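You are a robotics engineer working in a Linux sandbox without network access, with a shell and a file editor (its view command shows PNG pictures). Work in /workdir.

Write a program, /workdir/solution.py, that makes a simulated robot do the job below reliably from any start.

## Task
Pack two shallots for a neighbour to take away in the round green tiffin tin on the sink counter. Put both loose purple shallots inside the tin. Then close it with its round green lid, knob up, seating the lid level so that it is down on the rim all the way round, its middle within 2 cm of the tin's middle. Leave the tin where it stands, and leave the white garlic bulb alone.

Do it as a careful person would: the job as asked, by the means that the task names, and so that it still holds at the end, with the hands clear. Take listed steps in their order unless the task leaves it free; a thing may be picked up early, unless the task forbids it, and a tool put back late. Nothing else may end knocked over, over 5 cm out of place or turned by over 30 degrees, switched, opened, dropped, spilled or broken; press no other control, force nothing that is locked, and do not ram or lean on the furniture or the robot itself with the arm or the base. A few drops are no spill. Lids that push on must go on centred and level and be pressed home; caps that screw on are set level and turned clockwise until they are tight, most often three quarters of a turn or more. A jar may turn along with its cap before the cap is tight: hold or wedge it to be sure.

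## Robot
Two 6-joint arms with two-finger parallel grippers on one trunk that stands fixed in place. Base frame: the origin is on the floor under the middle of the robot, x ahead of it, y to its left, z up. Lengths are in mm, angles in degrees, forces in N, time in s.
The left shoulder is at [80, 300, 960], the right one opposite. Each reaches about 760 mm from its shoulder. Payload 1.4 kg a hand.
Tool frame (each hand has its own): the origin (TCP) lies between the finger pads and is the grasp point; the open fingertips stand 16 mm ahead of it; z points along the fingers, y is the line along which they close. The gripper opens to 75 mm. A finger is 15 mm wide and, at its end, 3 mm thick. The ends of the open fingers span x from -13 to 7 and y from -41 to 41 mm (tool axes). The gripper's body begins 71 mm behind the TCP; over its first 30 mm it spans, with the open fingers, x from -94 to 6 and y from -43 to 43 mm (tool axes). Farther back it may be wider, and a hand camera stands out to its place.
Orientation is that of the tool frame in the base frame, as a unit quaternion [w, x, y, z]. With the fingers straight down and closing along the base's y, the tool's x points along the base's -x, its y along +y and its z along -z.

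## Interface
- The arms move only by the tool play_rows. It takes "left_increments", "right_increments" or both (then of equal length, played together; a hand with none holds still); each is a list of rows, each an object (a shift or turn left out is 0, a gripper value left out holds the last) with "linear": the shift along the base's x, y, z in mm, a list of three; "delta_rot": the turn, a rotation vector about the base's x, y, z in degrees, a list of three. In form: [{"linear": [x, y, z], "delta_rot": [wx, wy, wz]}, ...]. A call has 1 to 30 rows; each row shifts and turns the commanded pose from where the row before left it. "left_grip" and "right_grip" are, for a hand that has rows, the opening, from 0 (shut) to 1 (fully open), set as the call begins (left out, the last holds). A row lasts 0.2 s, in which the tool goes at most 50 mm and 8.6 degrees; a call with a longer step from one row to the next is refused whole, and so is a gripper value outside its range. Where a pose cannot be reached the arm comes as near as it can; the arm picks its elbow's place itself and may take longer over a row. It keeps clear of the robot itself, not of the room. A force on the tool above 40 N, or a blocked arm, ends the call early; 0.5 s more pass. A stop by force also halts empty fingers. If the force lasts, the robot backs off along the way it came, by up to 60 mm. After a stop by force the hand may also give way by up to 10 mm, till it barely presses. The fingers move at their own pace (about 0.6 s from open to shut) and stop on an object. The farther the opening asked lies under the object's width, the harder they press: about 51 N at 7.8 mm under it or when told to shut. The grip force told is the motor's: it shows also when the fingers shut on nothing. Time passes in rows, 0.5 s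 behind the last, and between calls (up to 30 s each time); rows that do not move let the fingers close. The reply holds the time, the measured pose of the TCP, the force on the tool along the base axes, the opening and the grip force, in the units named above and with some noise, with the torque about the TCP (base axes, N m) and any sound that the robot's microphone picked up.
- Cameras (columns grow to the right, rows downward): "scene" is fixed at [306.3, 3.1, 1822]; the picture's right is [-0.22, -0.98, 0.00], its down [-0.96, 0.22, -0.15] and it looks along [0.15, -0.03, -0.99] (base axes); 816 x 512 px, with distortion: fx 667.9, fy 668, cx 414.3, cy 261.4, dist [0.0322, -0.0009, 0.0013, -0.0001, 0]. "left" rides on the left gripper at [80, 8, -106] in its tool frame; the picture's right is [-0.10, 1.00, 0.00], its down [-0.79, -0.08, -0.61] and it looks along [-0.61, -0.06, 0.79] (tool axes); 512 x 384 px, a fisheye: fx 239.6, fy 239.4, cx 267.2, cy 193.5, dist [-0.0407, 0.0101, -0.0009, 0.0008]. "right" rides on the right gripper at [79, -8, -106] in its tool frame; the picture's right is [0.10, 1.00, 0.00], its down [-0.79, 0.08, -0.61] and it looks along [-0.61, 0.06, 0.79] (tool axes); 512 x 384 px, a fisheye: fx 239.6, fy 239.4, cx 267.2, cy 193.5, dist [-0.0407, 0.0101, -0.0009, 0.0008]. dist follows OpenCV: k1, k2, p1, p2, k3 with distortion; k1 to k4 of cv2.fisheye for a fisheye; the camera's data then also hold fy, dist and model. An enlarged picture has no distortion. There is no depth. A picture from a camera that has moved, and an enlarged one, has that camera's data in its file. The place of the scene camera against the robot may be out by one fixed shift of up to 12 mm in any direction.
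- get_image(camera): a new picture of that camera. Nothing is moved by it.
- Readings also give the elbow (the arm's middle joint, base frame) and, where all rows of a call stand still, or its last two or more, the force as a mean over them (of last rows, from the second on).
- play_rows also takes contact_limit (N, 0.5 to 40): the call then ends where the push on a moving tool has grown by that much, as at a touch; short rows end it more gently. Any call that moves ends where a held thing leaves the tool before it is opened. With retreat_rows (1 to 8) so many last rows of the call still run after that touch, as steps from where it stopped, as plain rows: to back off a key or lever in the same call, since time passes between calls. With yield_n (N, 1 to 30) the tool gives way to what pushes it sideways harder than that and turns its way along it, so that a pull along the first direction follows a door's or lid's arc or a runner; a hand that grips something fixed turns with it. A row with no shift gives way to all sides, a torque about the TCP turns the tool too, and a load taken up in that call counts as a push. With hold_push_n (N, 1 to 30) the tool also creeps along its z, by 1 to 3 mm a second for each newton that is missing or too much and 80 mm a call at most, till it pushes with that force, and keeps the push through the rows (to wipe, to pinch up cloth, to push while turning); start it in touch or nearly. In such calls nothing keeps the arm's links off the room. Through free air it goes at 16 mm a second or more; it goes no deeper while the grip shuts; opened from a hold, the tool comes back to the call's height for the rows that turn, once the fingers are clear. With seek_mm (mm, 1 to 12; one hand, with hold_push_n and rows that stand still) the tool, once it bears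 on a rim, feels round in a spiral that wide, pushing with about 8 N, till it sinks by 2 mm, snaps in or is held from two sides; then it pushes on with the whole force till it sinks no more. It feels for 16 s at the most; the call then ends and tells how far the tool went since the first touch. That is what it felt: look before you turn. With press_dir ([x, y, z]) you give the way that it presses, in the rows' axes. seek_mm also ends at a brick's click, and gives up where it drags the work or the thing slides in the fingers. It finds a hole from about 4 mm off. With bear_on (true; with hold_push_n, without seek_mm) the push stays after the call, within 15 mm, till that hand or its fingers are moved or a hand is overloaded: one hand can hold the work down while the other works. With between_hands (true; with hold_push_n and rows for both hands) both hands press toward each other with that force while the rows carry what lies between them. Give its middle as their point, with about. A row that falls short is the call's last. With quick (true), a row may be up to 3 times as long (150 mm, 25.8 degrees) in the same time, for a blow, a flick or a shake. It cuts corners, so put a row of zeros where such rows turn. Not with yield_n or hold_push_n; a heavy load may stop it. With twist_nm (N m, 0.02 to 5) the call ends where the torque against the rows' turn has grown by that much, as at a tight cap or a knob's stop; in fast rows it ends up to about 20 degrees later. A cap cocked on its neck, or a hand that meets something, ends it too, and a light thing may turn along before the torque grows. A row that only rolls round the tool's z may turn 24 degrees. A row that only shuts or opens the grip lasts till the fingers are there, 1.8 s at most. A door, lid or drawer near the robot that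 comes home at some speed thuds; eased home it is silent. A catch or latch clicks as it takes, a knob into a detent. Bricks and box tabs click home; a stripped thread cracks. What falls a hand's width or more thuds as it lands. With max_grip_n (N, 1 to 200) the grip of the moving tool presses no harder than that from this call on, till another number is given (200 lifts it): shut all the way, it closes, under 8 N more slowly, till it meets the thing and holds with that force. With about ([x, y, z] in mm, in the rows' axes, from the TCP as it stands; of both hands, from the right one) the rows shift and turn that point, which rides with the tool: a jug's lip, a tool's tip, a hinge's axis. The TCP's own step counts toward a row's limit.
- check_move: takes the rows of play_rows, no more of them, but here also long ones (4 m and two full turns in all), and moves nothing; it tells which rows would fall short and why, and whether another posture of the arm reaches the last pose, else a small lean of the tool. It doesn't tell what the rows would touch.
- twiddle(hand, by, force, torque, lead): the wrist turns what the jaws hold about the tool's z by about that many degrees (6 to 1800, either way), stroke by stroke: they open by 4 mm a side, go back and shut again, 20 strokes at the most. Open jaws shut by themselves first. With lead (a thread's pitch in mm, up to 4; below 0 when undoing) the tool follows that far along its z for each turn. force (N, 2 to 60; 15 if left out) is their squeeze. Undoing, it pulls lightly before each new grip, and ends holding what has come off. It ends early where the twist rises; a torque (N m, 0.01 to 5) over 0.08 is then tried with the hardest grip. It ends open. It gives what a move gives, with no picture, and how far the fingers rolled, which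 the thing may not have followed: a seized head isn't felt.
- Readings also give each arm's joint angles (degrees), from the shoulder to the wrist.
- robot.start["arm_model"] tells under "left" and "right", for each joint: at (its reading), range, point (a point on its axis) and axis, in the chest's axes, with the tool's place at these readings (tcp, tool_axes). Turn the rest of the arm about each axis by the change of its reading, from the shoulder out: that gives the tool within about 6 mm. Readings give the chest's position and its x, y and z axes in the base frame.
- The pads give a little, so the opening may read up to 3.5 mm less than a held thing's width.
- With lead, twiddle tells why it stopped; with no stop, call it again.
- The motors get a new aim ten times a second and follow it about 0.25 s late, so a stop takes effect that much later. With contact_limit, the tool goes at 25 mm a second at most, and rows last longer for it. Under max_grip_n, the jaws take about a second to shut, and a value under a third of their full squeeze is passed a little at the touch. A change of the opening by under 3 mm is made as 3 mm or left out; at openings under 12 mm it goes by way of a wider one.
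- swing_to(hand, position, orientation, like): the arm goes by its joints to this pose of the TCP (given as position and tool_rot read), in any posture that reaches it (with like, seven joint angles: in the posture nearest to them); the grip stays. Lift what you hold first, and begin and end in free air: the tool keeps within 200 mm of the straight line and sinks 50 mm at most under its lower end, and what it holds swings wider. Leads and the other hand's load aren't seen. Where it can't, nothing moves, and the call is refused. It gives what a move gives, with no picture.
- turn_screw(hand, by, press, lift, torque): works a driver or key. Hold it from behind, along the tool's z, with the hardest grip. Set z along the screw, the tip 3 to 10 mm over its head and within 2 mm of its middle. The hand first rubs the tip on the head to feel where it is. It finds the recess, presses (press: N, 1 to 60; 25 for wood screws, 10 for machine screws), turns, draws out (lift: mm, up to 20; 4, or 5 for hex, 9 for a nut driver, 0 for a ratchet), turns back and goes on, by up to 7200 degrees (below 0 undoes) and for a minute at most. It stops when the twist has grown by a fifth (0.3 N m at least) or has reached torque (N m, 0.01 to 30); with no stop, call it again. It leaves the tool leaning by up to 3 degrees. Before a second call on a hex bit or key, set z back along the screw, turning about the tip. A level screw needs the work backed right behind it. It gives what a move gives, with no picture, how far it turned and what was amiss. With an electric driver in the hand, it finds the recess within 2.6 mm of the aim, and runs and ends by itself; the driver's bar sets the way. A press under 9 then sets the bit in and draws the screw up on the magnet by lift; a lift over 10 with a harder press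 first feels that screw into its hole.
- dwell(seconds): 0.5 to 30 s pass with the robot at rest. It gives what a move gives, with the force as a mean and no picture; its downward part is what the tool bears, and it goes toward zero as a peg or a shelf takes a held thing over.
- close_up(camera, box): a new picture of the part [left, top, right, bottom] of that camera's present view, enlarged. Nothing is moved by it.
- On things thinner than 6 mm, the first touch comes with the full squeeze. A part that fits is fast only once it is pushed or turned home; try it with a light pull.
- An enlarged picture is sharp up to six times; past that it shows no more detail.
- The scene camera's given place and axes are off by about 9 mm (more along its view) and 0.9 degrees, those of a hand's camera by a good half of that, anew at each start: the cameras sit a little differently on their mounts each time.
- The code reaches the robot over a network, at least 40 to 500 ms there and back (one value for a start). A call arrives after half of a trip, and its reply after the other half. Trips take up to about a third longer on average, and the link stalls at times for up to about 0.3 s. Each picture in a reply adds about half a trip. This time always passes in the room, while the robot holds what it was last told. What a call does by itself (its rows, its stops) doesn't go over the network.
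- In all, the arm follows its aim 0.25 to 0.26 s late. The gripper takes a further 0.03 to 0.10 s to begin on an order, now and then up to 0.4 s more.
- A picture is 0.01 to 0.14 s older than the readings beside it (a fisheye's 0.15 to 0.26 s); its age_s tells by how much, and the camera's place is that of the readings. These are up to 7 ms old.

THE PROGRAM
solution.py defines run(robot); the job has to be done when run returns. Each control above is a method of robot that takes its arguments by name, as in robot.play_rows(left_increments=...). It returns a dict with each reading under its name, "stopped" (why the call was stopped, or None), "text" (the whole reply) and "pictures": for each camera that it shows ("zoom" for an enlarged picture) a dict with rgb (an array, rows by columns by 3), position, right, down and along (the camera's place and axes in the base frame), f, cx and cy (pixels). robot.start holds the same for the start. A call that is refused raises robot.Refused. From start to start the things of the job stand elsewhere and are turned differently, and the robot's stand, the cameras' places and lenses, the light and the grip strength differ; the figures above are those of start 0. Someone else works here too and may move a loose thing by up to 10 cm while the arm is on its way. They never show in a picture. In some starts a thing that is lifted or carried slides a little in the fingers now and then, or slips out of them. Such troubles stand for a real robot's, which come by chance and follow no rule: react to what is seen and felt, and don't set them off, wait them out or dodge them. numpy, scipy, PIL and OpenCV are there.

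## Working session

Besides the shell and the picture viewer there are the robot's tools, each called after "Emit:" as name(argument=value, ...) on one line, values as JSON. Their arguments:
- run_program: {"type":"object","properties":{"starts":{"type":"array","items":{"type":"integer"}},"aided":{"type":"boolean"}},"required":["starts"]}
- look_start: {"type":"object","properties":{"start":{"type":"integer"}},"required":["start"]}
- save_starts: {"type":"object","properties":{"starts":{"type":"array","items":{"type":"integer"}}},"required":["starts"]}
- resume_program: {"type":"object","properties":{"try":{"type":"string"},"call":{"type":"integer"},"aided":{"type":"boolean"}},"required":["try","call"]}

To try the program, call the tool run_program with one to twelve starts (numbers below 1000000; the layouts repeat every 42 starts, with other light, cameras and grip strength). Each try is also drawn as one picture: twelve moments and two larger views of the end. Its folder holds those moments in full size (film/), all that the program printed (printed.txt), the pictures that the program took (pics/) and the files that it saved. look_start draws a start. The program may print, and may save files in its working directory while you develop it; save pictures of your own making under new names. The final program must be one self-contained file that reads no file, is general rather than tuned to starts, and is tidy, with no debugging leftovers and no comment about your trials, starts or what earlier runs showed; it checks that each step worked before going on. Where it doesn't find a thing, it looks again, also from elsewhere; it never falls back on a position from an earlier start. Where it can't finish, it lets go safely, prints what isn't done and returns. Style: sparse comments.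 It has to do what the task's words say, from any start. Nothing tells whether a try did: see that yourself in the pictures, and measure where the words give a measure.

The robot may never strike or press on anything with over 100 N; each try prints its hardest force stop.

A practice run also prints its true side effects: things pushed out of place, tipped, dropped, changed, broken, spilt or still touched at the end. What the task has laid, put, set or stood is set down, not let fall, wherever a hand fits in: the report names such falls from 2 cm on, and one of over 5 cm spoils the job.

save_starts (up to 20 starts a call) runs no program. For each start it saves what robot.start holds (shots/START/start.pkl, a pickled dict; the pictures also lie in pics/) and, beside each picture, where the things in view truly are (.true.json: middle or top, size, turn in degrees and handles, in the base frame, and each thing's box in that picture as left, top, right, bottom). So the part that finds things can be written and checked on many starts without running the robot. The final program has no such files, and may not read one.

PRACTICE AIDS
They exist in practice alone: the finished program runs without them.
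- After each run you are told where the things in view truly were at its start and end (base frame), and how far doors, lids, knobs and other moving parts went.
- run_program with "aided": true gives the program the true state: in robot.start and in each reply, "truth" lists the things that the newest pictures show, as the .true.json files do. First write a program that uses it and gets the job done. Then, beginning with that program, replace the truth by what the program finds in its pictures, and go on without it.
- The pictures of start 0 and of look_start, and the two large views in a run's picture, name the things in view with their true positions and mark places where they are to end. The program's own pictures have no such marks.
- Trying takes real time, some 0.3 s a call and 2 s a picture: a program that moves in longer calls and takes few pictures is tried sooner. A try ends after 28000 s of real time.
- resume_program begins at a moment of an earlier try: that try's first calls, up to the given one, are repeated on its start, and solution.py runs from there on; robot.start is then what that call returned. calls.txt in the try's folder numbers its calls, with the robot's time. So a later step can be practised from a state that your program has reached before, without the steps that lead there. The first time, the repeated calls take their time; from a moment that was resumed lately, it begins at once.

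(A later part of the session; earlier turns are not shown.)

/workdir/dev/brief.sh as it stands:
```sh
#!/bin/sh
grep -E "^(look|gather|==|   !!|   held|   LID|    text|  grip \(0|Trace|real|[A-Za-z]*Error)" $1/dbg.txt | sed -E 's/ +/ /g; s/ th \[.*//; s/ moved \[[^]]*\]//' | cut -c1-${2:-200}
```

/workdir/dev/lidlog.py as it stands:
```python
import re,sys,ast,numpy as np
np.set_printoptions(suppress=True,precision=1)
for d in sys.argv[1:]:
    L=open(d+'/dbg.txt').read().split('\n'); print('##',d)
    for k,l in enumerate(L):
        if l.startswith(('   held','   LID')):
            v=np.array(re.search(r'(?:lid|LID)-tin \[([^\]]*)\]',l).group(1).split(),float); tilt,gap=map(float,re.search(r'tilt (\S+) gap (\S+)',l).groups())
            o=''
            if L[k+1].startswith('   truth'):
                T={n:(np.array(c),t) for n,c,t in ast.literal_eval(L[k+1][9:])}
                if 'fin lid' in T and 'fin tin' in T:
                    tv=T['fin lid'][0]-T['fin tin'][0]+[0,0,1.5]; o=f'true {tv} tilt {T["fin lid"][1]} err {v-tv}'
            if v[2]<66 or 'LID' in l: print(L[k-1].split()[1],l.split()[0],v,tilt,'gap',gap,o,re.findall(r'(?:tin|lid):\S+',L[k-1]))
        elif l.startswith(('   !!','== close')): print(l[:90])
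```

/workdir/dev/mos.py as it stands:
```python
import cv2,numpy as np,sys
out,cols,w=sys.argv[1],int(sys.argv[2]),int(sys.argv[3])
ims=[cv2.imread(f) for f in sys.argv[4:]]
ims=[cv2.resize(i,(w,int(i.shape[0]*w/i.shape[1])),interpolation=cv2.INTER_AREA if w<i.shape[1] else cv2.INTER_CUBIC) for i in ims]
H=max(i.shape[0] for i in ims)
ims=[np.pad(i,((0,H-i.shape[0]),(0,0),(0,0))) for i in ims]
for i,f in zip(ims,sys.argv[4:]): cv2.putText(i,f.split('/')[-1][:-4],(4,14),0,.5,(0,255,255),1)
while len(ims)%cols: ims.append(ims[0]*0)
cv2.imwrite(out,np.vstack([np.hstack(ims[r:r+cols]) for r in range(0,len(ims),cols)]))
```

Emit:
run_program(starts=[18,3,36,13,31,7,4,17,12,19,20,5], aided=true)

```text
start 18: the program ran to its end; ended at 221 s after 104 calls; force stops 0; side effects: none; picture: runs/012_start18/film.png
truly, at the start (base frame, mm): shallot middle [629.0, 169.0, 880.0], turned -76.0 degrees; tiffin top [490.0, 0.0, 864.0], turned -90.0 degrees; shallot middle [462.0, -133.0, 881.0], turned -92.0 degrees; tiffin lid middle [487.0, 140.0, 888.0], turned -90.0 degrees; tiffin tin middle [490.0, 0.0, 890.0], turned -90.0 degrees; garlic bulb middle [750.0, 30.0, 884.0], turned -90.0 degrees
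truly, at the end (base frame, mm): tiffin lid middle [490.0, 2.0, 943.0], turned -104.0 degrees; tiffin tin middle [490.0, 0.0, 890.0], turned -90.0 degrees
truly, parts that move: right stove knob turns from 0 (shut) to 160 (open) degrees: -0 at the start, -0 to -0 on the way, -0 at the end; left stove knob turns from 0 (shut) to 160 (open) degrees: -0 at the start, -0 to -0 on the way, -0 at the end
Done: both shallots are in the tin and the lid is seated.

start 3: the program ran to its end; ended at 295 s after 121 calls; force stops 0; side effects: none; picture: runs/012_start3/film.png
truly, at the start (base frame, mm): shallot middle [700.0, 57.0, 880.0], turned 144.0 degrees; tiffin top [637.0, -69.0, 864.0], turned 17.0 degrees; shallot middle [528.0, -266.0, 881.0], turned 127.0 degrees; tiffin lid middle [558.0, 109.0, 888.0], turned 166.0 degrees; tiffin tin middle [637.0, -69.0, 890.0], turned 17.0 degrees; right stove knob middle [614.0, 353.0, 932.0], turned to -0.0 degrees (shut 0.0, open 160.0)
truly, at the end (base frame, mm): shallot middle [666.0, -66.0, 883.0], turned 77.0 degrees; tiffin top [636.0, -69.0, 864.0], turned 17.0 degrees; tiffin lid middle [635.0, -70.0, 943.0], turned 149.0 degrees; tiffin tin middle [636.0, -69.0, 890.0], turned 17.0 degrees; right stove knob middle [614.0, 353.0, 932.0], turned to -0.0 degrees (shut 0.0, open 160.0)
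truly, parts that move: right stove knob turns from 0 (shut) to 160 (open) degrees: -0 at the start, -0 to -0 on the way, -0 at the end; left stove knob turns from 0 (shut) to 160 (open) degrees: -0 at the start, -0 to -0 on the way, -0 at the end; right counter curtain slides from 0 (shut) to 615 (open) mm: 0 at the start, 0 to 0 on the way, 0 at the end; right counter curtain fold slides from 0 (shut) to 410 (open) mm: 0 at the start, 0 to 0 on the way, 0 at the end
Done: both shallots are in the tin and the lid is seated.

start 36: the program ran to its end; ended at 253 s after 104 calls; force stops 0; side effects: none; picture: runs/012_start36/film.png
truly, at the start (base frame, mm): shallot middle [713.0, 80.0, 880.0], turned -131.0 degrees; tiffin top [626.0, -59.0, 864.0], turned 79.0 degrees; shallot middle [541.0, -185.0, 881.0], turned -11.0 degrees; tiffin lid middle [584.0, 163.0, 888.0], turned -164.0 degrees; tiffin tin middle [626.0, -59.0, 890.0], turned 79.0 degrees; right stove knob middle [614.0, 353.0, 932.0], turned to -0.0 degrees (shut 0.0, open 160.0)
truly, at the end (base frame, mm): shallot middle [650.0, -72.0, 884.0], turned -173.0 degrees; tiffin top [626.0, -59.0, 864.0], turned 79.0 degrees; shallot middle [633.0, -30.0, 885.0], turned 0.0 degrees; tiffin lid middle [628.0, -57.0, 943.0], turned 177.0 degrees; tiffin tin middle [626.0, -59.0, 890.0], turned 79.0 degrees; right stove knob middle [614.0, 353.0, 932.0], turned to -0.0 degrees (shut 0.0, open 160.0)
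truly, parts that move: right stove knob turns from 0 (shut) to 160 (open) degrees: -0 at the start, -0 to -0 on the way, -0 at the end; left stove knob turns from 0 (shut) to 160 (open) degrees: -0 at the start, -0 to -0 on the way, -0 at the end
Done: both shallots are in the tin and the lid is seated.

start 13: the program ran to its end; ended at 271 s after 107 calls; force stops 0; side effects: none; picture: runs/012_start13/film.png
truly, at the start (base frame, mm): shallot middle [650.0, 117.0, 880.0], turned 102.0 degrees; tiffin top [637.0, -15.0, 864.0], turned -10.0 degrees; shallot middle [504.0, -239.0, 881.0], turned -178.0 degrees; tiffin lid middle [532.0, 153.0, 888.0], turned -89.0 degrees; tiffin tin middle [637.0, -15.0, 890.0], turned -10.0 degrees; right stove knob middle [614.0, 353.0, 932.0], turned to -0.0 degrees (shut 0.0, open 160.0)
truly, at the end (base frame, mm): shallot middle [661.0, -33.0, 884.0], turned 102.0 degrees; tiffin top [637.0, -15.0, 864.0], turned -10.0 degrees; shallot middle [637.0, 13.0, 885.0], turned -154.0 degrees; tiffin lid middle [636.0, -14.0, 943.0], turned -106.0 degrees; tiffin tin middle [637.0, -15.0, 890.0], turned -10.0 degrees; right stove knob middle [614.0, 353.0, 932.0], turned to -0.0 degrees (shut 0.0, open 160.0); left stove knob middle [600.0, 753.0, 932.0], turned to -0.0 degrees (shut 0.0, open 160.0)
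truly, parts that move: right stove knob turns from 0 (shut) to 160 (open) degrees: -0 at the start, -0 to -0 on the way, -0 at the end; left stove knob turns from 0 (shut) to 160 (open) degrees: -0 at the start, -0 to -0 on the way, -0 at the end; right counter curtain fold slides from 0 (shut) to 410 (open) mm: 0 at the start, 0 to 0 on the way, 0 at the end
Done: both shallots are in the tin and the lid is seated.

start 31: the program ran to its end; ended at 239 s after 101 calls; force stops 0; side effects: none; picture: runs/012_start31/film.png
truly, at the start (base frame, mm): shallot middle [604.0, 77.0, 880.0], turned -53.0 degrees; tiffin top [624.0, -29.0, 864.0], turned 4.0 degrees; shallot middle [487.0, -230.0, 881.0], turned 175.0 degrees; tiffin lid middle [487.0, 140.0, 888.0], turned -90.0 degrees; tiffin tin middle [624.0, -29.0, 890.0], turned 4.0 degrees; right stove knob middle [564.0, 353.0, 932.0], turned to -0.0 degrees (shut 0.0, open 160.0); garlic bulb middle [750.0, 30.0, 884.0], turned -90.0 degrees
truly, at the end (base frame, mm): shallot middle [644.0, -45.0, 884.0], turned -27.0 degrees; shallot middle [635.0, -2.0, 885.0], turned 178.0 degrees; tiffin lid middle [623.0, -27.0, 943.0], turned -110.0 degrees; tiffin tin middle [624.0, -29.0, 890.0], turned 4.0 degrees; right stove knob middle [564.0, 353.0, 932.0], turned to -0.0 degrees (shut 0.0, open 160.0)
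truly, parts that move: right stove knob turns from 0 (shut) to 160 (open) degrees: -0 at the start, -0 to -0 on the way, -0 at the end; left stove knob turns from 0 (shut) to 160 (open) degrees: -0 at the start, -0 to -0 on the way, -0 at the end; right counter curtain fold slides from 0 (shut) to 410 (open) mm: 0 at the start, 0 to 0 on the way, 0 at the end
Done: both shallots are in the tin and the lid is seated.

start 7: the program ran to its end; ended at 245 s after 113 calls; force stops 0; side effects: none; picture: runs/012_start7/film.png
truly, at the start (base frame, mm): shallot middle [572.0, 167.0, 880.0], turned -79.0 degrees; tiffin top [498.0, -15.0, 864.0], turned -179.0 degrees; shallot middle [504.0, -249.0, 881.0], turned 127.0 degrees; tiffin lid middle [494.0, 144.0, 888.0], turned -85.0 degrees; tiffin tin middle [498.0, -15.0, 890.0], turned -179.0 degrees; garlic bulb middle [750.0, 30.0, 884.0], turned -90.0 degrees
truly, at the end (base frame, mm): tiffin lid middle [497.0, -15.0, 943.0], turned -98.0 degrees; tiffin tin middle [498.0, -15.0, 890.0], turned -179.0 degrees
truly, parts that move: right stove knob turns from 0 (shut) to 160 (open) degrees: -0 at the start, -0 to -0 on the way, -0 at the end; left stove knob turns from 0 (shut) to 160 (open) degrees: -0 at the start, -0 to -0 on the way, -0 at the end; sink tap lever turns from 0 (shut) to 80 (open) degrees: -0 at the start, -0 to -0 on the way, -0 at the end
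Trying again: the left arm stopped: stopped in row 6 (left hand): the held thing left the tool; the commanded pose is now the measured one.
Done: both shallots are in the tin and the lid is seated.

start 4: the program ran to its end; ended at 286 s after 108 calls; force stops 0; side effects: none; picture: runs/012_start4/film.png
truly, at the start (base frame, mm): shallot middle [678.0, 167.0, 880.0], turned 146.0 degrees; tiffin top [514.0, -70.0, 864.0], turned -68.0 degrees; shallot middle [463.0, -230.0, 881.0], turned 123.0 degrees; tiffin lid middle [487.0, 140.0, 888.0], turned -90.0 degrees; tiffin tin middle [514.0, -70.0, 890.0], turned -68.0 degrees; right stove knob middle [564.0, 353.0, 932.0], turned to -0.0 degrees (shut 0.0, open 160.0); garlic bulb middle [750.0, 30.0, 884.0], turned -90.0 degrees
truly, at the end (base frame, mm): tiffin lid middle [515.0, -70.0, 943.0], turned -117.0 degrees; tiffin tin middle [514.0, -70.0, 890.0], turned -68.0 degrees; right stove knob middle [564.0, 353.0, 932.0], turned to -0.0 degrees (shut 0.0, open 160.0)
truly, parts that move: right stove knob turns from 0 (shut) to 160 (open) degrees: -0 at the start, -0 to -0 on the way, -0 at the end; left stove knob turns from 0 (shut) to 160 (open) degrees: -0 at the start, -0 to -0 on the way, -0 at the end; right counter curtain fold slides from 0 (shut) to 410 (open) mm: 0 at the start, 0 to 0 on the way, 0 at the end
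Trying again: the lid is not where it was.
Done: both shallots are in the tin and the lid is seated.

start 17: the program ran to its end; ended at 279 s after 139 calls; force stops 0; side effects: none; picture: runs/012_start17/film.png
truly, at the start (base frame, mm): shallot middle [735.0, 79.0, 880.0], turned -146.0 degrees; tiffin top [573.0, -7.0, 864.0], turned -138.0 degrees; shallot middle [510.0, -172.0, 881.0], turned 129.0 degrees; tiffin lid middle [586.0, 215.0, 888.0], turned 97.0 degrees; tiffin tin middle [573.0, -7.0, 890.0], turned -138.0 degrees; right stove knob middle [614.0, 403.0, 932.0], turned to -0.0 degrees (shut 0.0, open 160.0)
truly, at the end (base frame, mm): tiffin lid middle [570.0, -7.0, 943.0], turned 72.0 degrees; tiffin tin middle [569.0, -6.0, 890.0], turned -138.0 degrees; right stove knob middle [614.0, 403.0, 932.0], turned to -0.0 degrees (shut 0.0, open 160.0)
truly, parts that move: right stove knob turns from 0 (shut) to 160 (open) degrees: -0 at the start, -0 to -0 on the way, -0 at the end; right counter curtain fold slides from 0 (shut) to 410 (open) mm: 0 at the start, 0 to 0 on the way, 0 at the end
Done: both shallots are in the tin and the lid is seated.

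start 12: the program ran to its end; ended at 236 s after 95 calls; force stops 0; side effects: none; picture: runs/012_start12/film.png
truly, at the start (base frame, mm): shallot middle [638.0, 105.0, 880.0], turned -71.0 degrees; tiffin top [437.0, -50.0, 864.0], turned 87.0 degrees; shallot middle [463.0, -209.0, 881.0], turned 111.0 degrees; tiffin lid middle [446.0, 166.0, 888.0], turned -72.0 degrees; tiffin tin middle [437.0, -50.0, 890.0], turned 87.0 degrees; garlic bulb middle [700.0, 30.0, 884.0], turned -90.0 degrees
truly, at the end (base frame, mm): tiffin lid middle [437.0, -51.0, 943.0], turned -95.0 degrees; tiffin tin middle [437.0, -50.0, 890.0], turned 87.0 degrees; right stove knob middle [514.0, 353.0, 932.0], turned to -0.0 degrees (shut 0.0, open 160.0)
truly, parts that move: right stove knob turns from 0 (shut) to 160 (open) degrees: -0 at the start, -0 to -0 on the way, -0 at the end; left stove knob turns from 0 (shut) to 160 (open) degrees: -0 at the start, -0 to -0 on the way, -0 at the end
Done: both shallots are in the tin and the lid is seated.

start 19: the program ran to its end; ended at 214 s after 102 calls; force stops 0; side effects: none; picture: runs/012_start19/film.png
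truly, at the start (base frame, mm): shallot middle [669.0, -75.0, 880.0], turned -28.0 degrees; tiffin top [540.0, -50.0, 864.0], turned -90.0 degrees; shallot middle [536.0, -176.0, 881.0], turned 107.0 degrees; tiffin lid middle [537.0, 90.0, 888.0], turned -90.0 degrees; tiffin tin middle [540.0, -50.0, 890.0], turned -90.0 degrees; right stove knob middle [614.0, 303.0, 932.0], turned to -0.0 degrees (shut 0.0, open 160.0)
truly, at the end (base frame, mm): tiffin lid middle [541.0, -51.0, 943.0], turned -99.0 degrees; tiffin tin middle [540.0, -50.0, 890.0], turned -90.0 degrees; right stove knob middle [614.0, 303.0, 932.0], turned to -0.0 degrees (shut 0.0, open 160.0)
truly, parts that move: right stove knob turns from 0 (shut) to 160 (open) degrees: -0 at the start, -0 to -0 on the way, -0 at the end; left stove knob turns from 0 (shut) to 160 (open) degrees: -0 at the start, -0 to -0 on the way, -0 at the end
Done: both shallots are in the tin and the lid is seated.

start 20: the program ran to its end; ended at 259 s after 113 calls; force stops 0; side effects: none; picture: runs/012_start20/film.png
truly, at the start (base frame, mm): shallot middle [697.0, 178.0, 880.0], turned 170.0 degrees; tiffin top [585.0, 28.0, 864.0], turned 106.0 degrees; shallot middle [466.0, -128.0, 881.0], turned -10.0 degrees; tiffin lid middle [487.0, 190.0, 888.0], turned -90.0 degrees; tiffin tin middle [585.0, 28.0, 890.0], turned 106.0 degrees; right stove knob middle [564.0, 403.0, 932.0], turned to -0.0 degrees (shut 0.0, open 160.0); garlic bulb middle [750.0, 80.0, 884.0], turned -90.0 degrees
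truly, at the end (base frame, mm): tiffin lid middle [583.0, 29.0, 943.0], turned -103.0 degrees; tiffin tin middle [585.0, 28.0, 890.0], turned 106.0 degrees; right stove knob middle [564.0, 403.0, 932.0], turned to -0.0 degrees (shut 0.0, open 160.0); left stove knob middle [550.0, 803.0, 932.0], turned to -0.0 degrees (shut 0.0, open 160.0)
truly, parts that move: right stove knob turns from 0 (shut) to 160 (open) degrees: -0 at the start, -0 to -0 on the way, -0 at the end; left stove knob turns from 0 (shut) to 160 (open) degrees: -0 at the start, -0 to -0 on the way, -0 at the end; right counter curtain fold slides from 0 (shut) to 410 (open) mm: 0 at the start, 0 to 0 on the way, 0 at the end
Done: both shallots are in the tin and the lid is seated.

start 5: the program ran to its end; ended at 199 s after 95 calls; force stops 0; side effects: none; picture: runs/012_start5/film.png
truly, at the start (base frame, mm): shallot middle [502.0, -45.0, 880.0], turned -93.0 degrees; tiffin top [611.0, -100.0, 864.0], turned 102.0 degrees; shallot middle [447.0, -324.0, 881.0], turned 15.0 degrees; tiffin lid middle [487.0, 90.0, 888.0], turned -90.0 degrees; tiffin tin middle [611.0, -100.0, 890.0], turned 102.0 degrees; right stove knob middle [564.0, 303.0, 932.0], turned to -0.0 degrees (shut 0.0, open 160.0); left stove knob middle [550.0, 703.0, 932.0], turned to -0.0 degrees (shut 0.0, open 160.0); garlic bulb middle [750.0, -20.0, 884.0], turned -90.0 degrees; right counter curtain fold middle [411.0, -288.0, 435.0], slid to 0.0 (shut 0.0, open 410.0)
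truly, at the end (base frame, mm): shallot middle [632.0, -85.0, 884.0], turned -92.0 degrees; tiffin top [611.0, -100.0, 864.0], turned 101.0 degrees; shallot middle [614.0, -110.0, 885.0], turned 36.0 degrees; tiffin lid middle [612.0, -102.0, 943.0], turned -113.0 degrees; tiffin tin middle [611.0, -100.0, 890.0], turned 101.0 degrees; right stove knob middle [564.0, 303.0, 932.0], turned to -0.0 degrees (shut 0.0, open 160.0); left stove knob middle [550.0, 703.0, 932.0], turned to -0.0 degrees (shut 0.0, open 160.0)
truly, parts that move: right stove knob turns from 0 (shut) to 160 (open) degrees: -0 at the start, -0 to -0 on the way, -0 at the end; left stove knob turns from 0 (shut) to 160 (open) degrees: -0 at the start, -0 to -0 on the way, -0 at the end; right counter curtain fold slides from 0 (shut) to 410 (open) mm: 0 at the start, 0 to 0 on the way, 0 at the end; right counter curtain slides from 0 (shut) to 615 (open) mm: 0 at the start, 0 to 0 on the way, 0 at the end
Done: both shallots are in the tin and the lid is seated.
```

```bash
cd /workdir; python3 dev/lidlog.py runs/012_start* | cut -c1-170
```

```text
## runs/012_start12
v18 held [ 0.2 -0.6 65.8] 0.2 gap 11.6 true [ 0.  -1.  65.5] tilt 1 err [0.2 0.4 0.3] ['tin:0.38/0.76', 'lid:0.41/0.84']
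v19 held [ 0.3 -1.2 55.6] 0.1 gap 1.2 true [ 0.  -1.  55.5] tilt 1 err [ 0.3 -0.2  0.1] ['tin:0.41/0.81', 'lid:0.41/0.80']
== close False
v21 LID-tin [ 0.1 -1.1 54.6] 0.5 gap 0.6 true [ 0.  -1.  54.5] tilt 0 err [ 0.1 -0.1  0.1] ['tin:0.52/0.94', 'lid:0.57/0.90']
v22 LID-tin [ 0.7 -0.8 54.5] 0.3 gap 0.3 true [ 0.  -1.  54.5] tilt 0 err [0.7 0.2 0. ] ['tin:0.24/1.00', 'lid:0.71/0.97']
== close True
## runs/012_start13
v19 held [ 0.5 -1.3 63.6] 0.2 gap 9.4 true [ 0.  -2.  64.5] tilt 0 err [ 0.5  0.7 -0.9] ['tin:0.40/0.92', 'lid:0.64/0.60']
v20 held [-0.4  1.1 54.7] 0.1 gap 0.3 true [-1.   1.  55.5] tilt 0 err [ 0.6  0.1 -0.8] ['tin:0.43/0.87', 'lid:0.61/0.64']
== close False
v22 LID-tin [-1.6  0.8 55. ] 0.7 gap 1.2 true [-1.   1.  54.5] tilt 0 err [-0.6 -0.2  0.5] ['tin:0.56/0.96', 'lid:0.66/0.85']
v23 LID-tin [-0.3  1.1 54.5] 0.0 gap 0.0 true [-1.   1.  54.5] tilt 0 err [0.7 0.1 0. ] ['tin:0.39/0.77', 'lid:0.71/0.70']
== close True
## runs/012_start17
v18 held [-0.4 -0.7 65.7] 0.5 gap 11.7 true [ 0.  -1.  65.5] tilt 1 err [-0.4  0.3  0.2] ['tin:0.37/0.67', 'lid:0.42/0.81']
v19 held [-0.1 -1.  53.8] 0.3 gap -0.3 true [-1.  -1.  55.5] tilt 0 err [ 0.9  0.  -1.7] ['tin:0.40/0.67', 'lid:0.42/0.81']
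== close False
v21 LID-tin [ 0.7 -1.2 53.2] 0.7 gap -0.6 true [ 0.  -1.  54.5] tilt 0 err [ 0.7 -0.2 -1.3] ['tin:0.53/0.77', 'lid:0.32/0.52']
v22 LID-tin [ 2.6 -2.7 54.7] 3.0 gap 3.4 true [ 0.  -1.  54.5] tilt 0 err [ 2.6 -1.7  0.2] ['tin:0.34/0.48', 'lid:0.57/0.79']
v23 LID-tin [-0.9 -3.9 46.6] 4.2 gap -3.4 true [ 0.  -1.  54.5] tilt 0 err [-0.9 -2.9 -7.9] ['tin:0.12/0.09', 'lid:0.29/0.62']
v24 LID-tin [ 1.3 -6.8 46.9] 4.4 gap -2.9 true [ 0.  -1.  54.5] tilt 0 err [ 1.3 -5.8 -7.6] ['tin:0.51/0.37', 'lid:0.39/0.47']
v28 held [-0.1 -0.1 65.5] 0.1 gap 11.1 true [ 0.   0.  65.5] tilt 1 err [-0.1 -0.1  0. ] ['tin:0.30/0.48', 'lid:0.52/0.67']
v29 held [ 1.4 -1.3 54.6] 0.4 gap 0.5 true [ 1.  -1.  55.5] tilt 0 err [ 0.4 -0.3 -0.9] ['tin:0.32/0.59', 'lid:0.40/0.84']
== close False
v31 LID-tin [ 1.3 -1.1 53.9] 0.4 gap -0.1 true [ 1.  -1.  54.5] tilt 0 err [ 0.3 -0.1 -0.6] ['tin:0.54/0.82', 'lid:0.33/0.68']
v32 LID-tin [ 1.1 -1.3 54.7] 0.3 gap 0.6 true [ 1.  -1.  54.5] tilt 0 err [ 0.1 -0.3  0.2] ['tin:0.30/0.48', 'lid:0.67/0.56']
== close True
## runs/012_start18
v19 held [ 1.7  0.6 64.6] 0.1 gap 10.2 true [ 2.   1.  65.5] tilt 0 err [-0.3 -0.4 -0.9] ['tin:0.34/0.71', 'lid:0.39/0.94']
v20 held [-0.9  0.3 63.1] 0.5 gap 9.2 true [-1.   1.  63.5] tilt 0 err [ 0.1 -0.7 -0.4] ['tin:0.37/0.70', 'lid:0.39/0.94']
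v21 held [ 0.6  1.3 53.7] 0.4 gap -0.3 true [ 0.   2.  54.5] tilt 0 err [ 0.6 -0.7 -0.8] ['tin:0.39/0.71', 'lid:0.31/0.86']
== close False
v23 LID-tin [-0.6  0.9 55. ] 0.3 gap 0.9 true [ 0.   2.  54.5] tilt 0 err [-0.6 -1.1  0.5] ['tin:0.53/0.96', 'lid:0.57/0.97']
v24 LID-tin [ 0.9  1.7 54.7] 0.3 gap 0.6 true [ 0.   2.  54.5] tilt 0 err [ 0.9 -0.3  0.2] ['tin:0.26/1.00', 'lid:0.68/0.94']
== close True
## runs/012_start19
v18 held [-0.   1.7 64.8] 0.1 gap 10.5 true [ 0.   2.  65.5] tilt 0 err [-0.  -0.3 -0.7] ['tin:0.28/0.68', 'lid:0.41/0.90']
v19 held [-0.5  1.4 63.6] 0.3 gap 9.4 true [ 0.   1.  64.5] tilt 0 err [-0.5  0.4 -0.9] ['tin:0.28/0.68', 'lid:0.56/0.61']
v20 held [ 1.2 -1.1 54. ] 0.2 gap -0.3 true [ 1.  -1.  54.5] tilt 0 err [ 0.2 -0.1 -0.5] ['tin:0.26/0.57', 'lid:0.52/0.54']
== close False
v22 LID-tin [ 0.9 -0.6 54.4] 0.4 gap 0.3 true [ 1.  -1.  54.5] tilt 0 err [-0.1  0.4 -0.1] ['tin:0.52/0.96', 'lid:0.53/0.90']
v23 LID-tin [ 1.4 -0.5 54.5] 0.0 gap -0.0 true [ 1.  -1.  54.5] tilt 0 err [0.4 0.5 0. ] ['tin:0.18/1.00', 'lid:0.81/0.80']
== close True
## runs/012_start20
v22 held [-4.2  2.2 58.8] 1.3 gap 5.7 true [-4.   2.  59.5] tilt 1 err [-0.2  0.2 -0.7] ['tin:0.29/0.58', 'lid:0.43/0.90']
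v23 held [ 0.4 -0.5 63.2] 0.1 gap 8.8 true [ 0.   0.  64.5] tilt 0 err [ 0.4 -0.5 -1.3] ['tin:0.27/0.67', 'lid:0.39/0.94']
v24 held [-1.3  0.6 54. ] 0.2 gap -0.3 true [-2.   1.  54.5] tilt 0 err [ 0.7 -0.4 -0.5] ['tin:0.28/0.60', 'lid:0.35/0.86']
== close False
v26 LID-tin [-0.7  0.6 53.2] 0.8 gap -0.4 true [-2.   1.  54.5] tilt 0 err [ 1.3 -0.4 -1.3] ['tin:0.51/0.83', 'lid:0.22/0.70']
v27 LID-tin [-0.7  0.2 54.2] 0.2 gap -0.1 true [-2.   1.  54.5] tilt 0 err [ 1.3 -0.8 -0.3] ['tin:0.18/0.38', 'lid:0.66/0.79']
== close True
## runs/012_start3
v21 held [ 1.   0.  57.4] 0.6 gap 3.6 true [ 1.   0.  58.5] tilt 1 err [ 0.   0.  -1.1] ['tin:0.30/0.59', 'lid:0.47/0.87']
v22 held [-1.4 -1.3 54.8] 0.2 gap 0.5 true [-1.  -1.  55.5] tilt 0 err [-0.4 -0.3 -0.7] ['tin:0.30/0.63', 'lid:0.52/0.82']
== close False
v24 LID-tin [-0.8 -1.2 53.4] 0.6 gap -0.4 true [-1.  -1.  54.5] tilt 0 err [ 0.2 -0.2 -1.1] ['tin:0.51/0.85', 'lid:0.36/0.90']
v25 LID-tin [ 0.1 -0.2 53.3] 0.4 gap -0.8 true [-1.  -1.  54.5] tilt 0 err [ 1.1  0.8 -1.2] ['tin:0.21/0.74', 'lid:0.73/0.79']
== close True
## runs/012_start31
v18 held [ 0.3  0.5 64.4] 0.6 gap 10.5 true [ 0.   1.  64.5] tilt 0 err [ 0.3 -0.5 -0.1] ['tin:0.33/0.97', 'lid:0.50/0.86']
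v19 held [-0.3  1.8 54.4] 0.1 gap 0.0 true [-1.   2.  55.5] tilt 0 err [ 0.7 -0.2 -1.1] ['tin:0.34/0.97', 'lid:0.45/0.80']
== close False
v21 LID-tin [-2.5  0.  55.3] 0.6 gap 1.5 true [-1.   2.  54.5] tilt 0 err [-1.5 -2.   0.8] ['tin:0.53/0.92', 'lid:0.50/1.00']
v22 LID-tin [-0.4  1.3 54.7] 0.2 gap 0.5 true [-1.   2.  54.5] tilt 0 err [ 0.6 -0.7  0.2] ['tin:0.22/0.80', 'lid:0.57/0.91']
== close True
## runs/012_start36
v18 held [-0.1 -1.  62.1] 0.1 gap 7.7 true [ 0.  -1.  62.5] tilt 1 err [-0.1  0.  -0.4] ['tin:0.32/0.93', 'lid:0.56/0.79']
v19 held [ 2.3  1.7 54.6] 0.2 gap 0.3 true [ 2.   2.  55.5] tilt 0 err [ 0.3 -0.3 -0.9] ['tin:0.33/0.83', 'lid:0.53/0.78']
== close False
v21 LID-tin [ 2.2  1.8 54.4] 0.1 gap 0.0 true [ 2.   2.  54.5] tilt 0 err [ 0.2 -0.2 -0.1] ['tin:0.54/0.88', 'lid:0.68/0.83']
v22 LID-tin [ 2.   1.4 55. ] 0.6 gap 1.1 true [ 2.   2.  54.5] tilt 0 err [ 0.  -0.6  0.5] ['tin:0.20/0.94', 'lid:0.72/0.81']
== close True
## runs/012_start4
   !! look the lid is not where it was
   !! close the lid is not where it was
== close the lid is not where it was
v22 held [ 0.2 -0.8 63.9] 0.3 gap 9.7 true [ 1.  -1.  63.5] tilt 0 err [-0.8  0.2  0.4] ['tin:0.34/0.74', 'lid:0.42/0.92']
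v23 held [ 0.5 -0.2 54.8] 0.3 gap 0.6 true [ 1.   0.  55.5] tilt 0 err [-0.5 -0.2 -0.7] ['tin:0.37/0.70', 'lid:0.50/0.75']
== close False
v25 LID-tin [ 1.2  0.6 54.2] 0.0 gap -0.3 true [ 1.   0.  54.5] tilt 0 err [ 0.2  0.6 -0.3] ['tin:0.52/0.85', 'lid:0.57/0.82']
v26 LID-tin [ 1.4  0.8 54.5] 0.4 gap 0.4 true [ 1.   0.  54.5] tilt 0 err [0.4 0.8 0. ] ['tin:0.21/0.79', 'lid:0.73/0.88']
== close True
## runs/012_start5
v18 held [ 0.8 -0.2 64.5] 0.5 gap 10.5 true [ 1.  -1.  65.5] tilt 1 err [-0.2  0.8 -1. ] ['tin:0.38/0.91', 'lid:0.35/0.93']
v19 held [ 2.3 -1.2 53.5] 0.2 gap -0.8 true [ 2.  -2.  55.5] tilt 0 err [ 0.3  0.8 -2. ] ['tin:0.40/0.92', 'lid:0.41/0.76']
== close False
v21 LID-tin [ 2.3 -1.3 53.9] 0.2 gap -0.4 true [ 1.  -2.  54.5] tilt 0 err [ 1.3  0.7 -0.6] ['tin:0.54/0.94', 'lid:0.62/0.85']
v22 LID-tin [ 2.7 -1.5 54.3] 0.2 gap 0.1 true [ 1.  -2.  54.5] tilt 0 err [ 1.7  0.5 -0.2] ['tin:0.29/0.73', 'lid:0.72/0.68']
== close True
## runs/012_start7
   !! follow the left arm stopped: stopped in row 6 (left hand): the held thing left the t
   !! travel the left arm stopped: stopped in row 6 (left hand): the held thing left the t
   !! close the left arm stopped: stopped in row 6 (left hand): the held thing left the to
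== close the left arm stopped: stopped in row 6 (left hand): the held thing left the tool;
v17 LID-tin [-19.  140.4   1.5] 1.0 gap -52.0 true [-16.  137.   -0.5] tilt 0 err [-3.   3.4  2. ] ['tin:0.89/0.89', 'lid:0.78/0.89']
v18 LID-tin [-17.1 137.8   0.4] 0.4 gap -53.6 true [-16.  137.   -0.5] tilt 0 err [-1.1  0.8  0.9] ['tin:0.89/0.88', 'lid:0.81/0.83']
v19 LID-tin [-16.6 137.3   0.1] 0.7 gap -53.7 true [-16.  137.   -0.5] tilt 0 err [-0.6  0.3  0.6] ['tin:0.79/0.79', 'lid:0.79/0.93']
v22 held [-2.3 -1.5 64.2] 0.2 gap 9.9 true [-2.  -1.  64.5] tilt 0 err [-0.3 -0.5 -0.3] ['tin:0.38/0.79', 'lid:0.41/0.92']
v23 held [-0.2  0.5 65.6] 0.1 gap 11.2 true [ 0.   0.  65.5] tilt 0 err [-0.2  0.5  0.1] ['tin:0.37/0.73', 'lid:0.41/0.94']
v24 held [-0.8 -0.  54.2] 0.5 gap 0.2 true [-1.   0.  55.5] tilt 0 err [ 0.2 -0.  -1.3] ['tin:0.44/0.80', 'lid:0.41/0.92']
== close False
v26 LID-tin [-1.7 -0.6 55.9] 0.2 gap 1.6 true [-1.   0.  54.5] tilt 0 err [-0.7 -0.6  1.4] ['tin:0.52/0.85', 'lid:0.62/0.95']
v27 LID-tin [-0.8 -0.2 55.6] 0.7 gap 1.8 true [-1.   0.  54.5] tilt 0 err [ 0.2 -0.2  1.1] ['tin:0.24/0.95', 'lid:0.71/0.91']
== close True
```

```bash
cd /workdir; sh dev/brief.sh runs/012_start17 190 | head -70; grep -h real runs/012_start*/dbg.txt
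```

```text
gather v1 corner [480. 135. 860.] ('tin', [577, 10, 860]) ('lid', [594, 235, 860]) ('shallot', [512, -153, 860]) ('shallot', [742, 96, 860]) ('garlic', [808, 96, 860]) packed []
look v2 left dx [ 0.7 22.1 -5.3] dr [-2.7 0.6 -0.3] z 1.4 -> shift [ 0.7 22.1 -5.3] twist [-2.7 0.6 -0.3] tin:1.00/0.88 lid:1.00/0.79 shallot:1.00/0.79 shallot:0.36/1.00
look v3 right dx [ 3.2 18. -0.3] dr [ 0.5 -0.2 -2.3] z 1.1 -> shift [ 3.2 18. -0.3] twist [ 0.5 -0.2 -2.3] tin:0.98/0.95 lid:0.53/1.00 shallot:1.00/0.97 shallot:0.46/0.89
look v4 left dx [ 5. -4.9 -1.8] dr [ 0.3 -0.8 -0.1] z 0.7 -> shift [ 5.7 17.2 -7.1] twist [-2.4 -0.2 -0.4] tin:0.19/1.00 lid:0.14/1.00 shallot:0.00/0.00 shallot:1.00/0.74
look v5 left dx [ 0.6 -0.9 -0.1] dr [-0.2 0.3 -0.2] z 0.4 -> shift [ 6.4 16.4 -7.2] twist [-2.7 0.1 -0.5] tin:0.23/0.86 lid:0.09/1.00 shallot:0.00/0.00 shallot:1.00/0.72
 grip (0, 18.0) w 29.0 14.6 at [733.9 98.8 882.8] F [0.3, 1.0, 1.6]
look v6 left dx [-2.2 3.8 0.4] dr [0.4 1.3 0.2] z 0.8 -> shift [ 4.1 20.1 -6.8] twist [-2.2 1.4 -0.4] tin:0.87/0.85 lid:0.16/0.94 shallot:1.00/0.77
== fill False
gather v7 corner [480. 135. 860.] ('tin', [577, 10, 860]) ('lid', [594, 235, 860]) ('shallot', [512, -153, 860]) ('garlic', [808, 96, 860]) packed [[598.0, -1.0]]
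look v8 right dx [-0.7 -1.2 0.2] dr [-0.2 -0.4 0.4] z 0.3 -> shift [ 2.5 16.8 -0.1] twist [ 0.3 -0.6 -1.9] tin:0.59/0.96 lid:0.87/0.96 shallot:1.00/0.79
look v9 right dx [ 0.8 0.8 -0.6] dr [-0.1 0.1 0.1] z 0.7 -> shift [ 3.2 17.7 -0.7] twist [ 0.2 -0.5 -1.8] tin:0.38/0.91 lid:0.73/0.99 shallot:1.00/0.74
 grip (0, 18.0) w 31.1 14.8 at [ 506.1 -155.2 877.1] F [-0.9, -1.0, 1.6]
look v10 right dx [ 2.7 -1.4 -0. ] dr [ 0.4 0.5 -0.1] z 0.4 -> shift [ 6. 16.2 -0.7] twist [ 0.5 0.1 -2. ] tin:0.80/0.92 lid:0.30/0.96
== fill False
gather v11 corner [480. 135. 860.] ('tin', [577, 10, 860]) ('lid', [595, 235, 860]) ('garlic', [808, 96, 860]) packed [[598.0, -2.0], [599.0, 43.0]]
== fill True
gather v12 corner [480. 135. 860.] ('tin', [577, 10, 860]) ('lid', [595, 235, 860]) ('garlic', [808, 96, 860]) packed [[598.0, -2.0], [599.0, 43.0]]
look v13 left dx [ 1.7 -0.9 2.8] dr [ 0.7 -0.1 0.1] z 0.5 -> shift [ 5.9 19.2 -4. ] twist [-1.5 1.2 -0.3] tin:0.68/0.85 lid:0.66/0.97
look v14 left dx [ 0. -0. -0.] dr [ 0. -0.1 0. ] z 0.2 -> shift [ 5.9 19.2 -4. ] twist [-1.5 1.1 -0.3] tin:0.69/0.69 lid:0.92/0.96
 grip (0, 45.0) w 38.8 43.2 at [588.9 233.9 901. ] F [-1.4, 0.2, 1.4]
look v15 left dx [ 0. -0.1 -0.9] dr [-0.1 0.1 0.1] z 0.3 -> shift [ 5.9 19.1 -4.9] twist [-1.6 1.3 -0.2] tin:0.73/0.85 lid:0.81/0.84
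 held [26.5 0.3 31.4] lid-tin [ 7.8 221.7 67.6] tilt 2.4 gap 15.7
look v16 left dx [-1.3 1.3 -2.1] dr [-0.2 -0.1 0.2] z 0.3 -> shift [ 4.6 20.4 -7. ] twist [-1.9 1.2 -0. ] tin:0.33/0.63 lid:0.59/0.66
 held [28.6 -0.1 35. ] lid-tin [-3.6 1.4 93.9] tilt 1.5 gap 41.0
look v17 left dx [-0.1 0. -0.6] dr [-0. -0. 0.] z 0.3 -> shift [ 4.5 20.4 -7.6] twist [-1.9 1.2 0. ] tin:0.36/0.66 lid:0.44/0.82
 held [28.9 0.1 35.1] lid-tin [-1.7 0.4 69.2] tilt 0.8 gap 15.6
look v18 left dx [-0.1 -0.2 -0.1] dr [-0. 0. 0.] z 0.3 -> shift [ 4.4 20.2 -7.7] twist [-1.9 1.2 0. ] tin:0.37/0.67 lid:0.42/0.81
 held [28.9 0.1 35.1] lid-tin [-0.4 -0.7 65.7] tilt 0.5 gap 11.7
look v19 left dx [ 0. -0.2 0.9] dr [-0. 0.2 0. ] z 0.5 -> shift [ 4.5 19.9 -6.8] twist [-1.9 1.5 0.1] tin:0.40/0.67 lid:0.42/0.81
 held [29.2 0.1 34.9] lid-tin [-0.1 -1. 53.8] tilt 0.3 gap -0.3
== close False
gather v20 corner [480. 135. 860.] ('tin', [579, 14, 860]) ('lid', [574, 12, 860]) ('garlic', [808, 96, 860]) packed []
look v21 left dx [1.1 2.6 1. ] dr [-0.3 0.3 -0.1] z 0.5 -> shift [ 5.6 22.5 -5.7] twist [-2.2 1.7 -0. ] tin:0.53/0.77 lid:0.32/0.52
 LID-tin [ 0.7 -1.2 53.2] tilt 0.7 gap -0.6
look v22 left dx [-0.8 -1.9 -3.4] dr [ 0.3 -0.3 -0.5] z 0.5 -> shift [ 4.8 20.6 -9.1] twist [-1.9 1.5 -0.5] tin:0.34/0.48 lid:0.57/0.79
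 LID-tin [ 2.6 -2.7 54.7] tilt 3.0 gap 3.4
look v23 left dx [-1.5 -0.1 5.6] dr [ 0. 0.1 -0. ] z 1.3 -> shift [ 3.3 20.5 -3.5] twist [-1.9 1.5 -0.6] tin:0.12/0.09 lid:0.29/0.62
 LID-tin [-0.9 -3.9 46.6] tilt 4.2 gap -3.4
look v24 left dx [ 0.1 0.3 -3.1] dr [-0.1 -0.2 0.2] z 0.9 -> shift [ 3.3 20.7 -6.7] twist [-2. 1.3 -0.4] tin:0.51/0.37 lid:0.39/0.47
 LID-tin [ 1.3 -6.8 46.9] tilt 4.4 gap -2.9
 grip (0, 45.0) w 37.8 42.4 at [582.7 8.2 955.6] F [-5.2, 2.9, -0.3]
look v25 left dx [ 1.4 -0. -0.8] dr [-0. -0.1 0. ] z 0.7 -> shift [ 4.8 20.7 -7.4] twist [-2. 1.1 -0.4] tin:0.29/0.73 lid:0.61/0.67
 held [34.8 2.4 21.8] lid-tin [-14.7 7.6 112.4] tilt 1.9 gap 60.0
look v26 left dx [0.1 0.2 0.2] dr [-0. 0. 0.] z 0.1 -> shift [ 4.9 20.8 -7.2] twist [-2. 1.2 -0.3] tin:0.29/0.73 lid:0.54/0.77
 held [34.8 2.4 21.7] lid-tin [-2.3 2.7 99.6] tilt 1.3 gap 46.5
look v27 left dx [ 0.1 0.2 -1. ] dr [-0. -0.1 0.1] z 0.4 -> shift [ 4.9 21. -8.2] twist [-2.1 1.1 -0.3] tin:0.30/0.56 lid:0.45/0.76
 held [35.1 2.3 21.7] lid-tin [-0.3 0.1 72. ] tilt 0.2 gap 17.7
look v28 left dx [ 0. -0.1 -0. ] dr [-0. -0. 0.] z 0.1 -> shift [ 4.9 20.9 -8.2] twist [-2.1 1. -0.3] tin:0.30/0.48 lid:0.52/0.67
 held [35.1 2.4 21.7] lid-tin [-0.1 -0.1 65.5] tilt 0.1 gap 11.1
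look v29 left dx [ 0.1 -0.1 1. ] dr [-0.1 0.1 0.1] z 0.5 -> shift [ 5. 20.8 -7.1] twist [-2.1 1.2 -0.2] tin:0.32/0.59 lid:0.40/0.84
 held [35. 2.5 21.9] lid-tin [ 1.4 -1.3 54.6] tilt 0.4 gap 0.5
== close False
gather v30 corner [480. 135. 860.] ('tin', [575, 14, 860]) ('lid', [572, 12, 860]) ('garlic', [808, 96, 860]) packed []
look v31 left dx [0.5 1.7 1.2] dr [-0.1 0.5 -0.1] z 0.4 -> shift [ 5.5 22.6 -6. ] twist [-2.2 1.6 -0.3] tin:0.54/0.82 lid:0.33/0.68
 LID-tin [ 1.3 -1.1 53.9] tilt 0.4 gap -0.1
look v32 left dx [ 0.2 -2.1 -3.1] dr [ 0.2 -0.2 -0.1] z 0.5 -> shift [ 5.7 20.5 -9. ] twist [-2. 1.4 -0.4] tin:0.30/0.48 lid:0.67/0.56
 LID-tin [ 1.1 -1.3 54.7] tilt 0.3 gap 0.6
== close True
real 845.3 in calls 812.0 cpu 32.1
real 708.4 in calls 684.4 cpu 24.7
real 873.3 in calls 846.7 cpu 26.0
real 845.3 in calls 812.0 cpu 32.1
real 718.3 in calls 690.8 cpu 26.3
real 686.3 in calls 661.3 cpu 25.2
real 757.8 in calls 732.1 cpu 25.3
real 937.6 in calls 902.5 cpu 33.0
real 737.9 in calls 711.1 cpu 25.0
real 833.8 in calls 806.9 cpu 25.0
real 837.1 in calls 807.6 cpu 29.6
real 675.9 in calls 651.4 cpu 24.8
real 742.7 in calls 711.2 cpu 31.7
```

```bash
cd /workdir; d=runs/012_start17; python3 dev/mos.py /tmp/m.jpg 2 800 $d/v21_* $d/v22_* $d/v23_* $d/v32_*
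```

```text
(no output)
```

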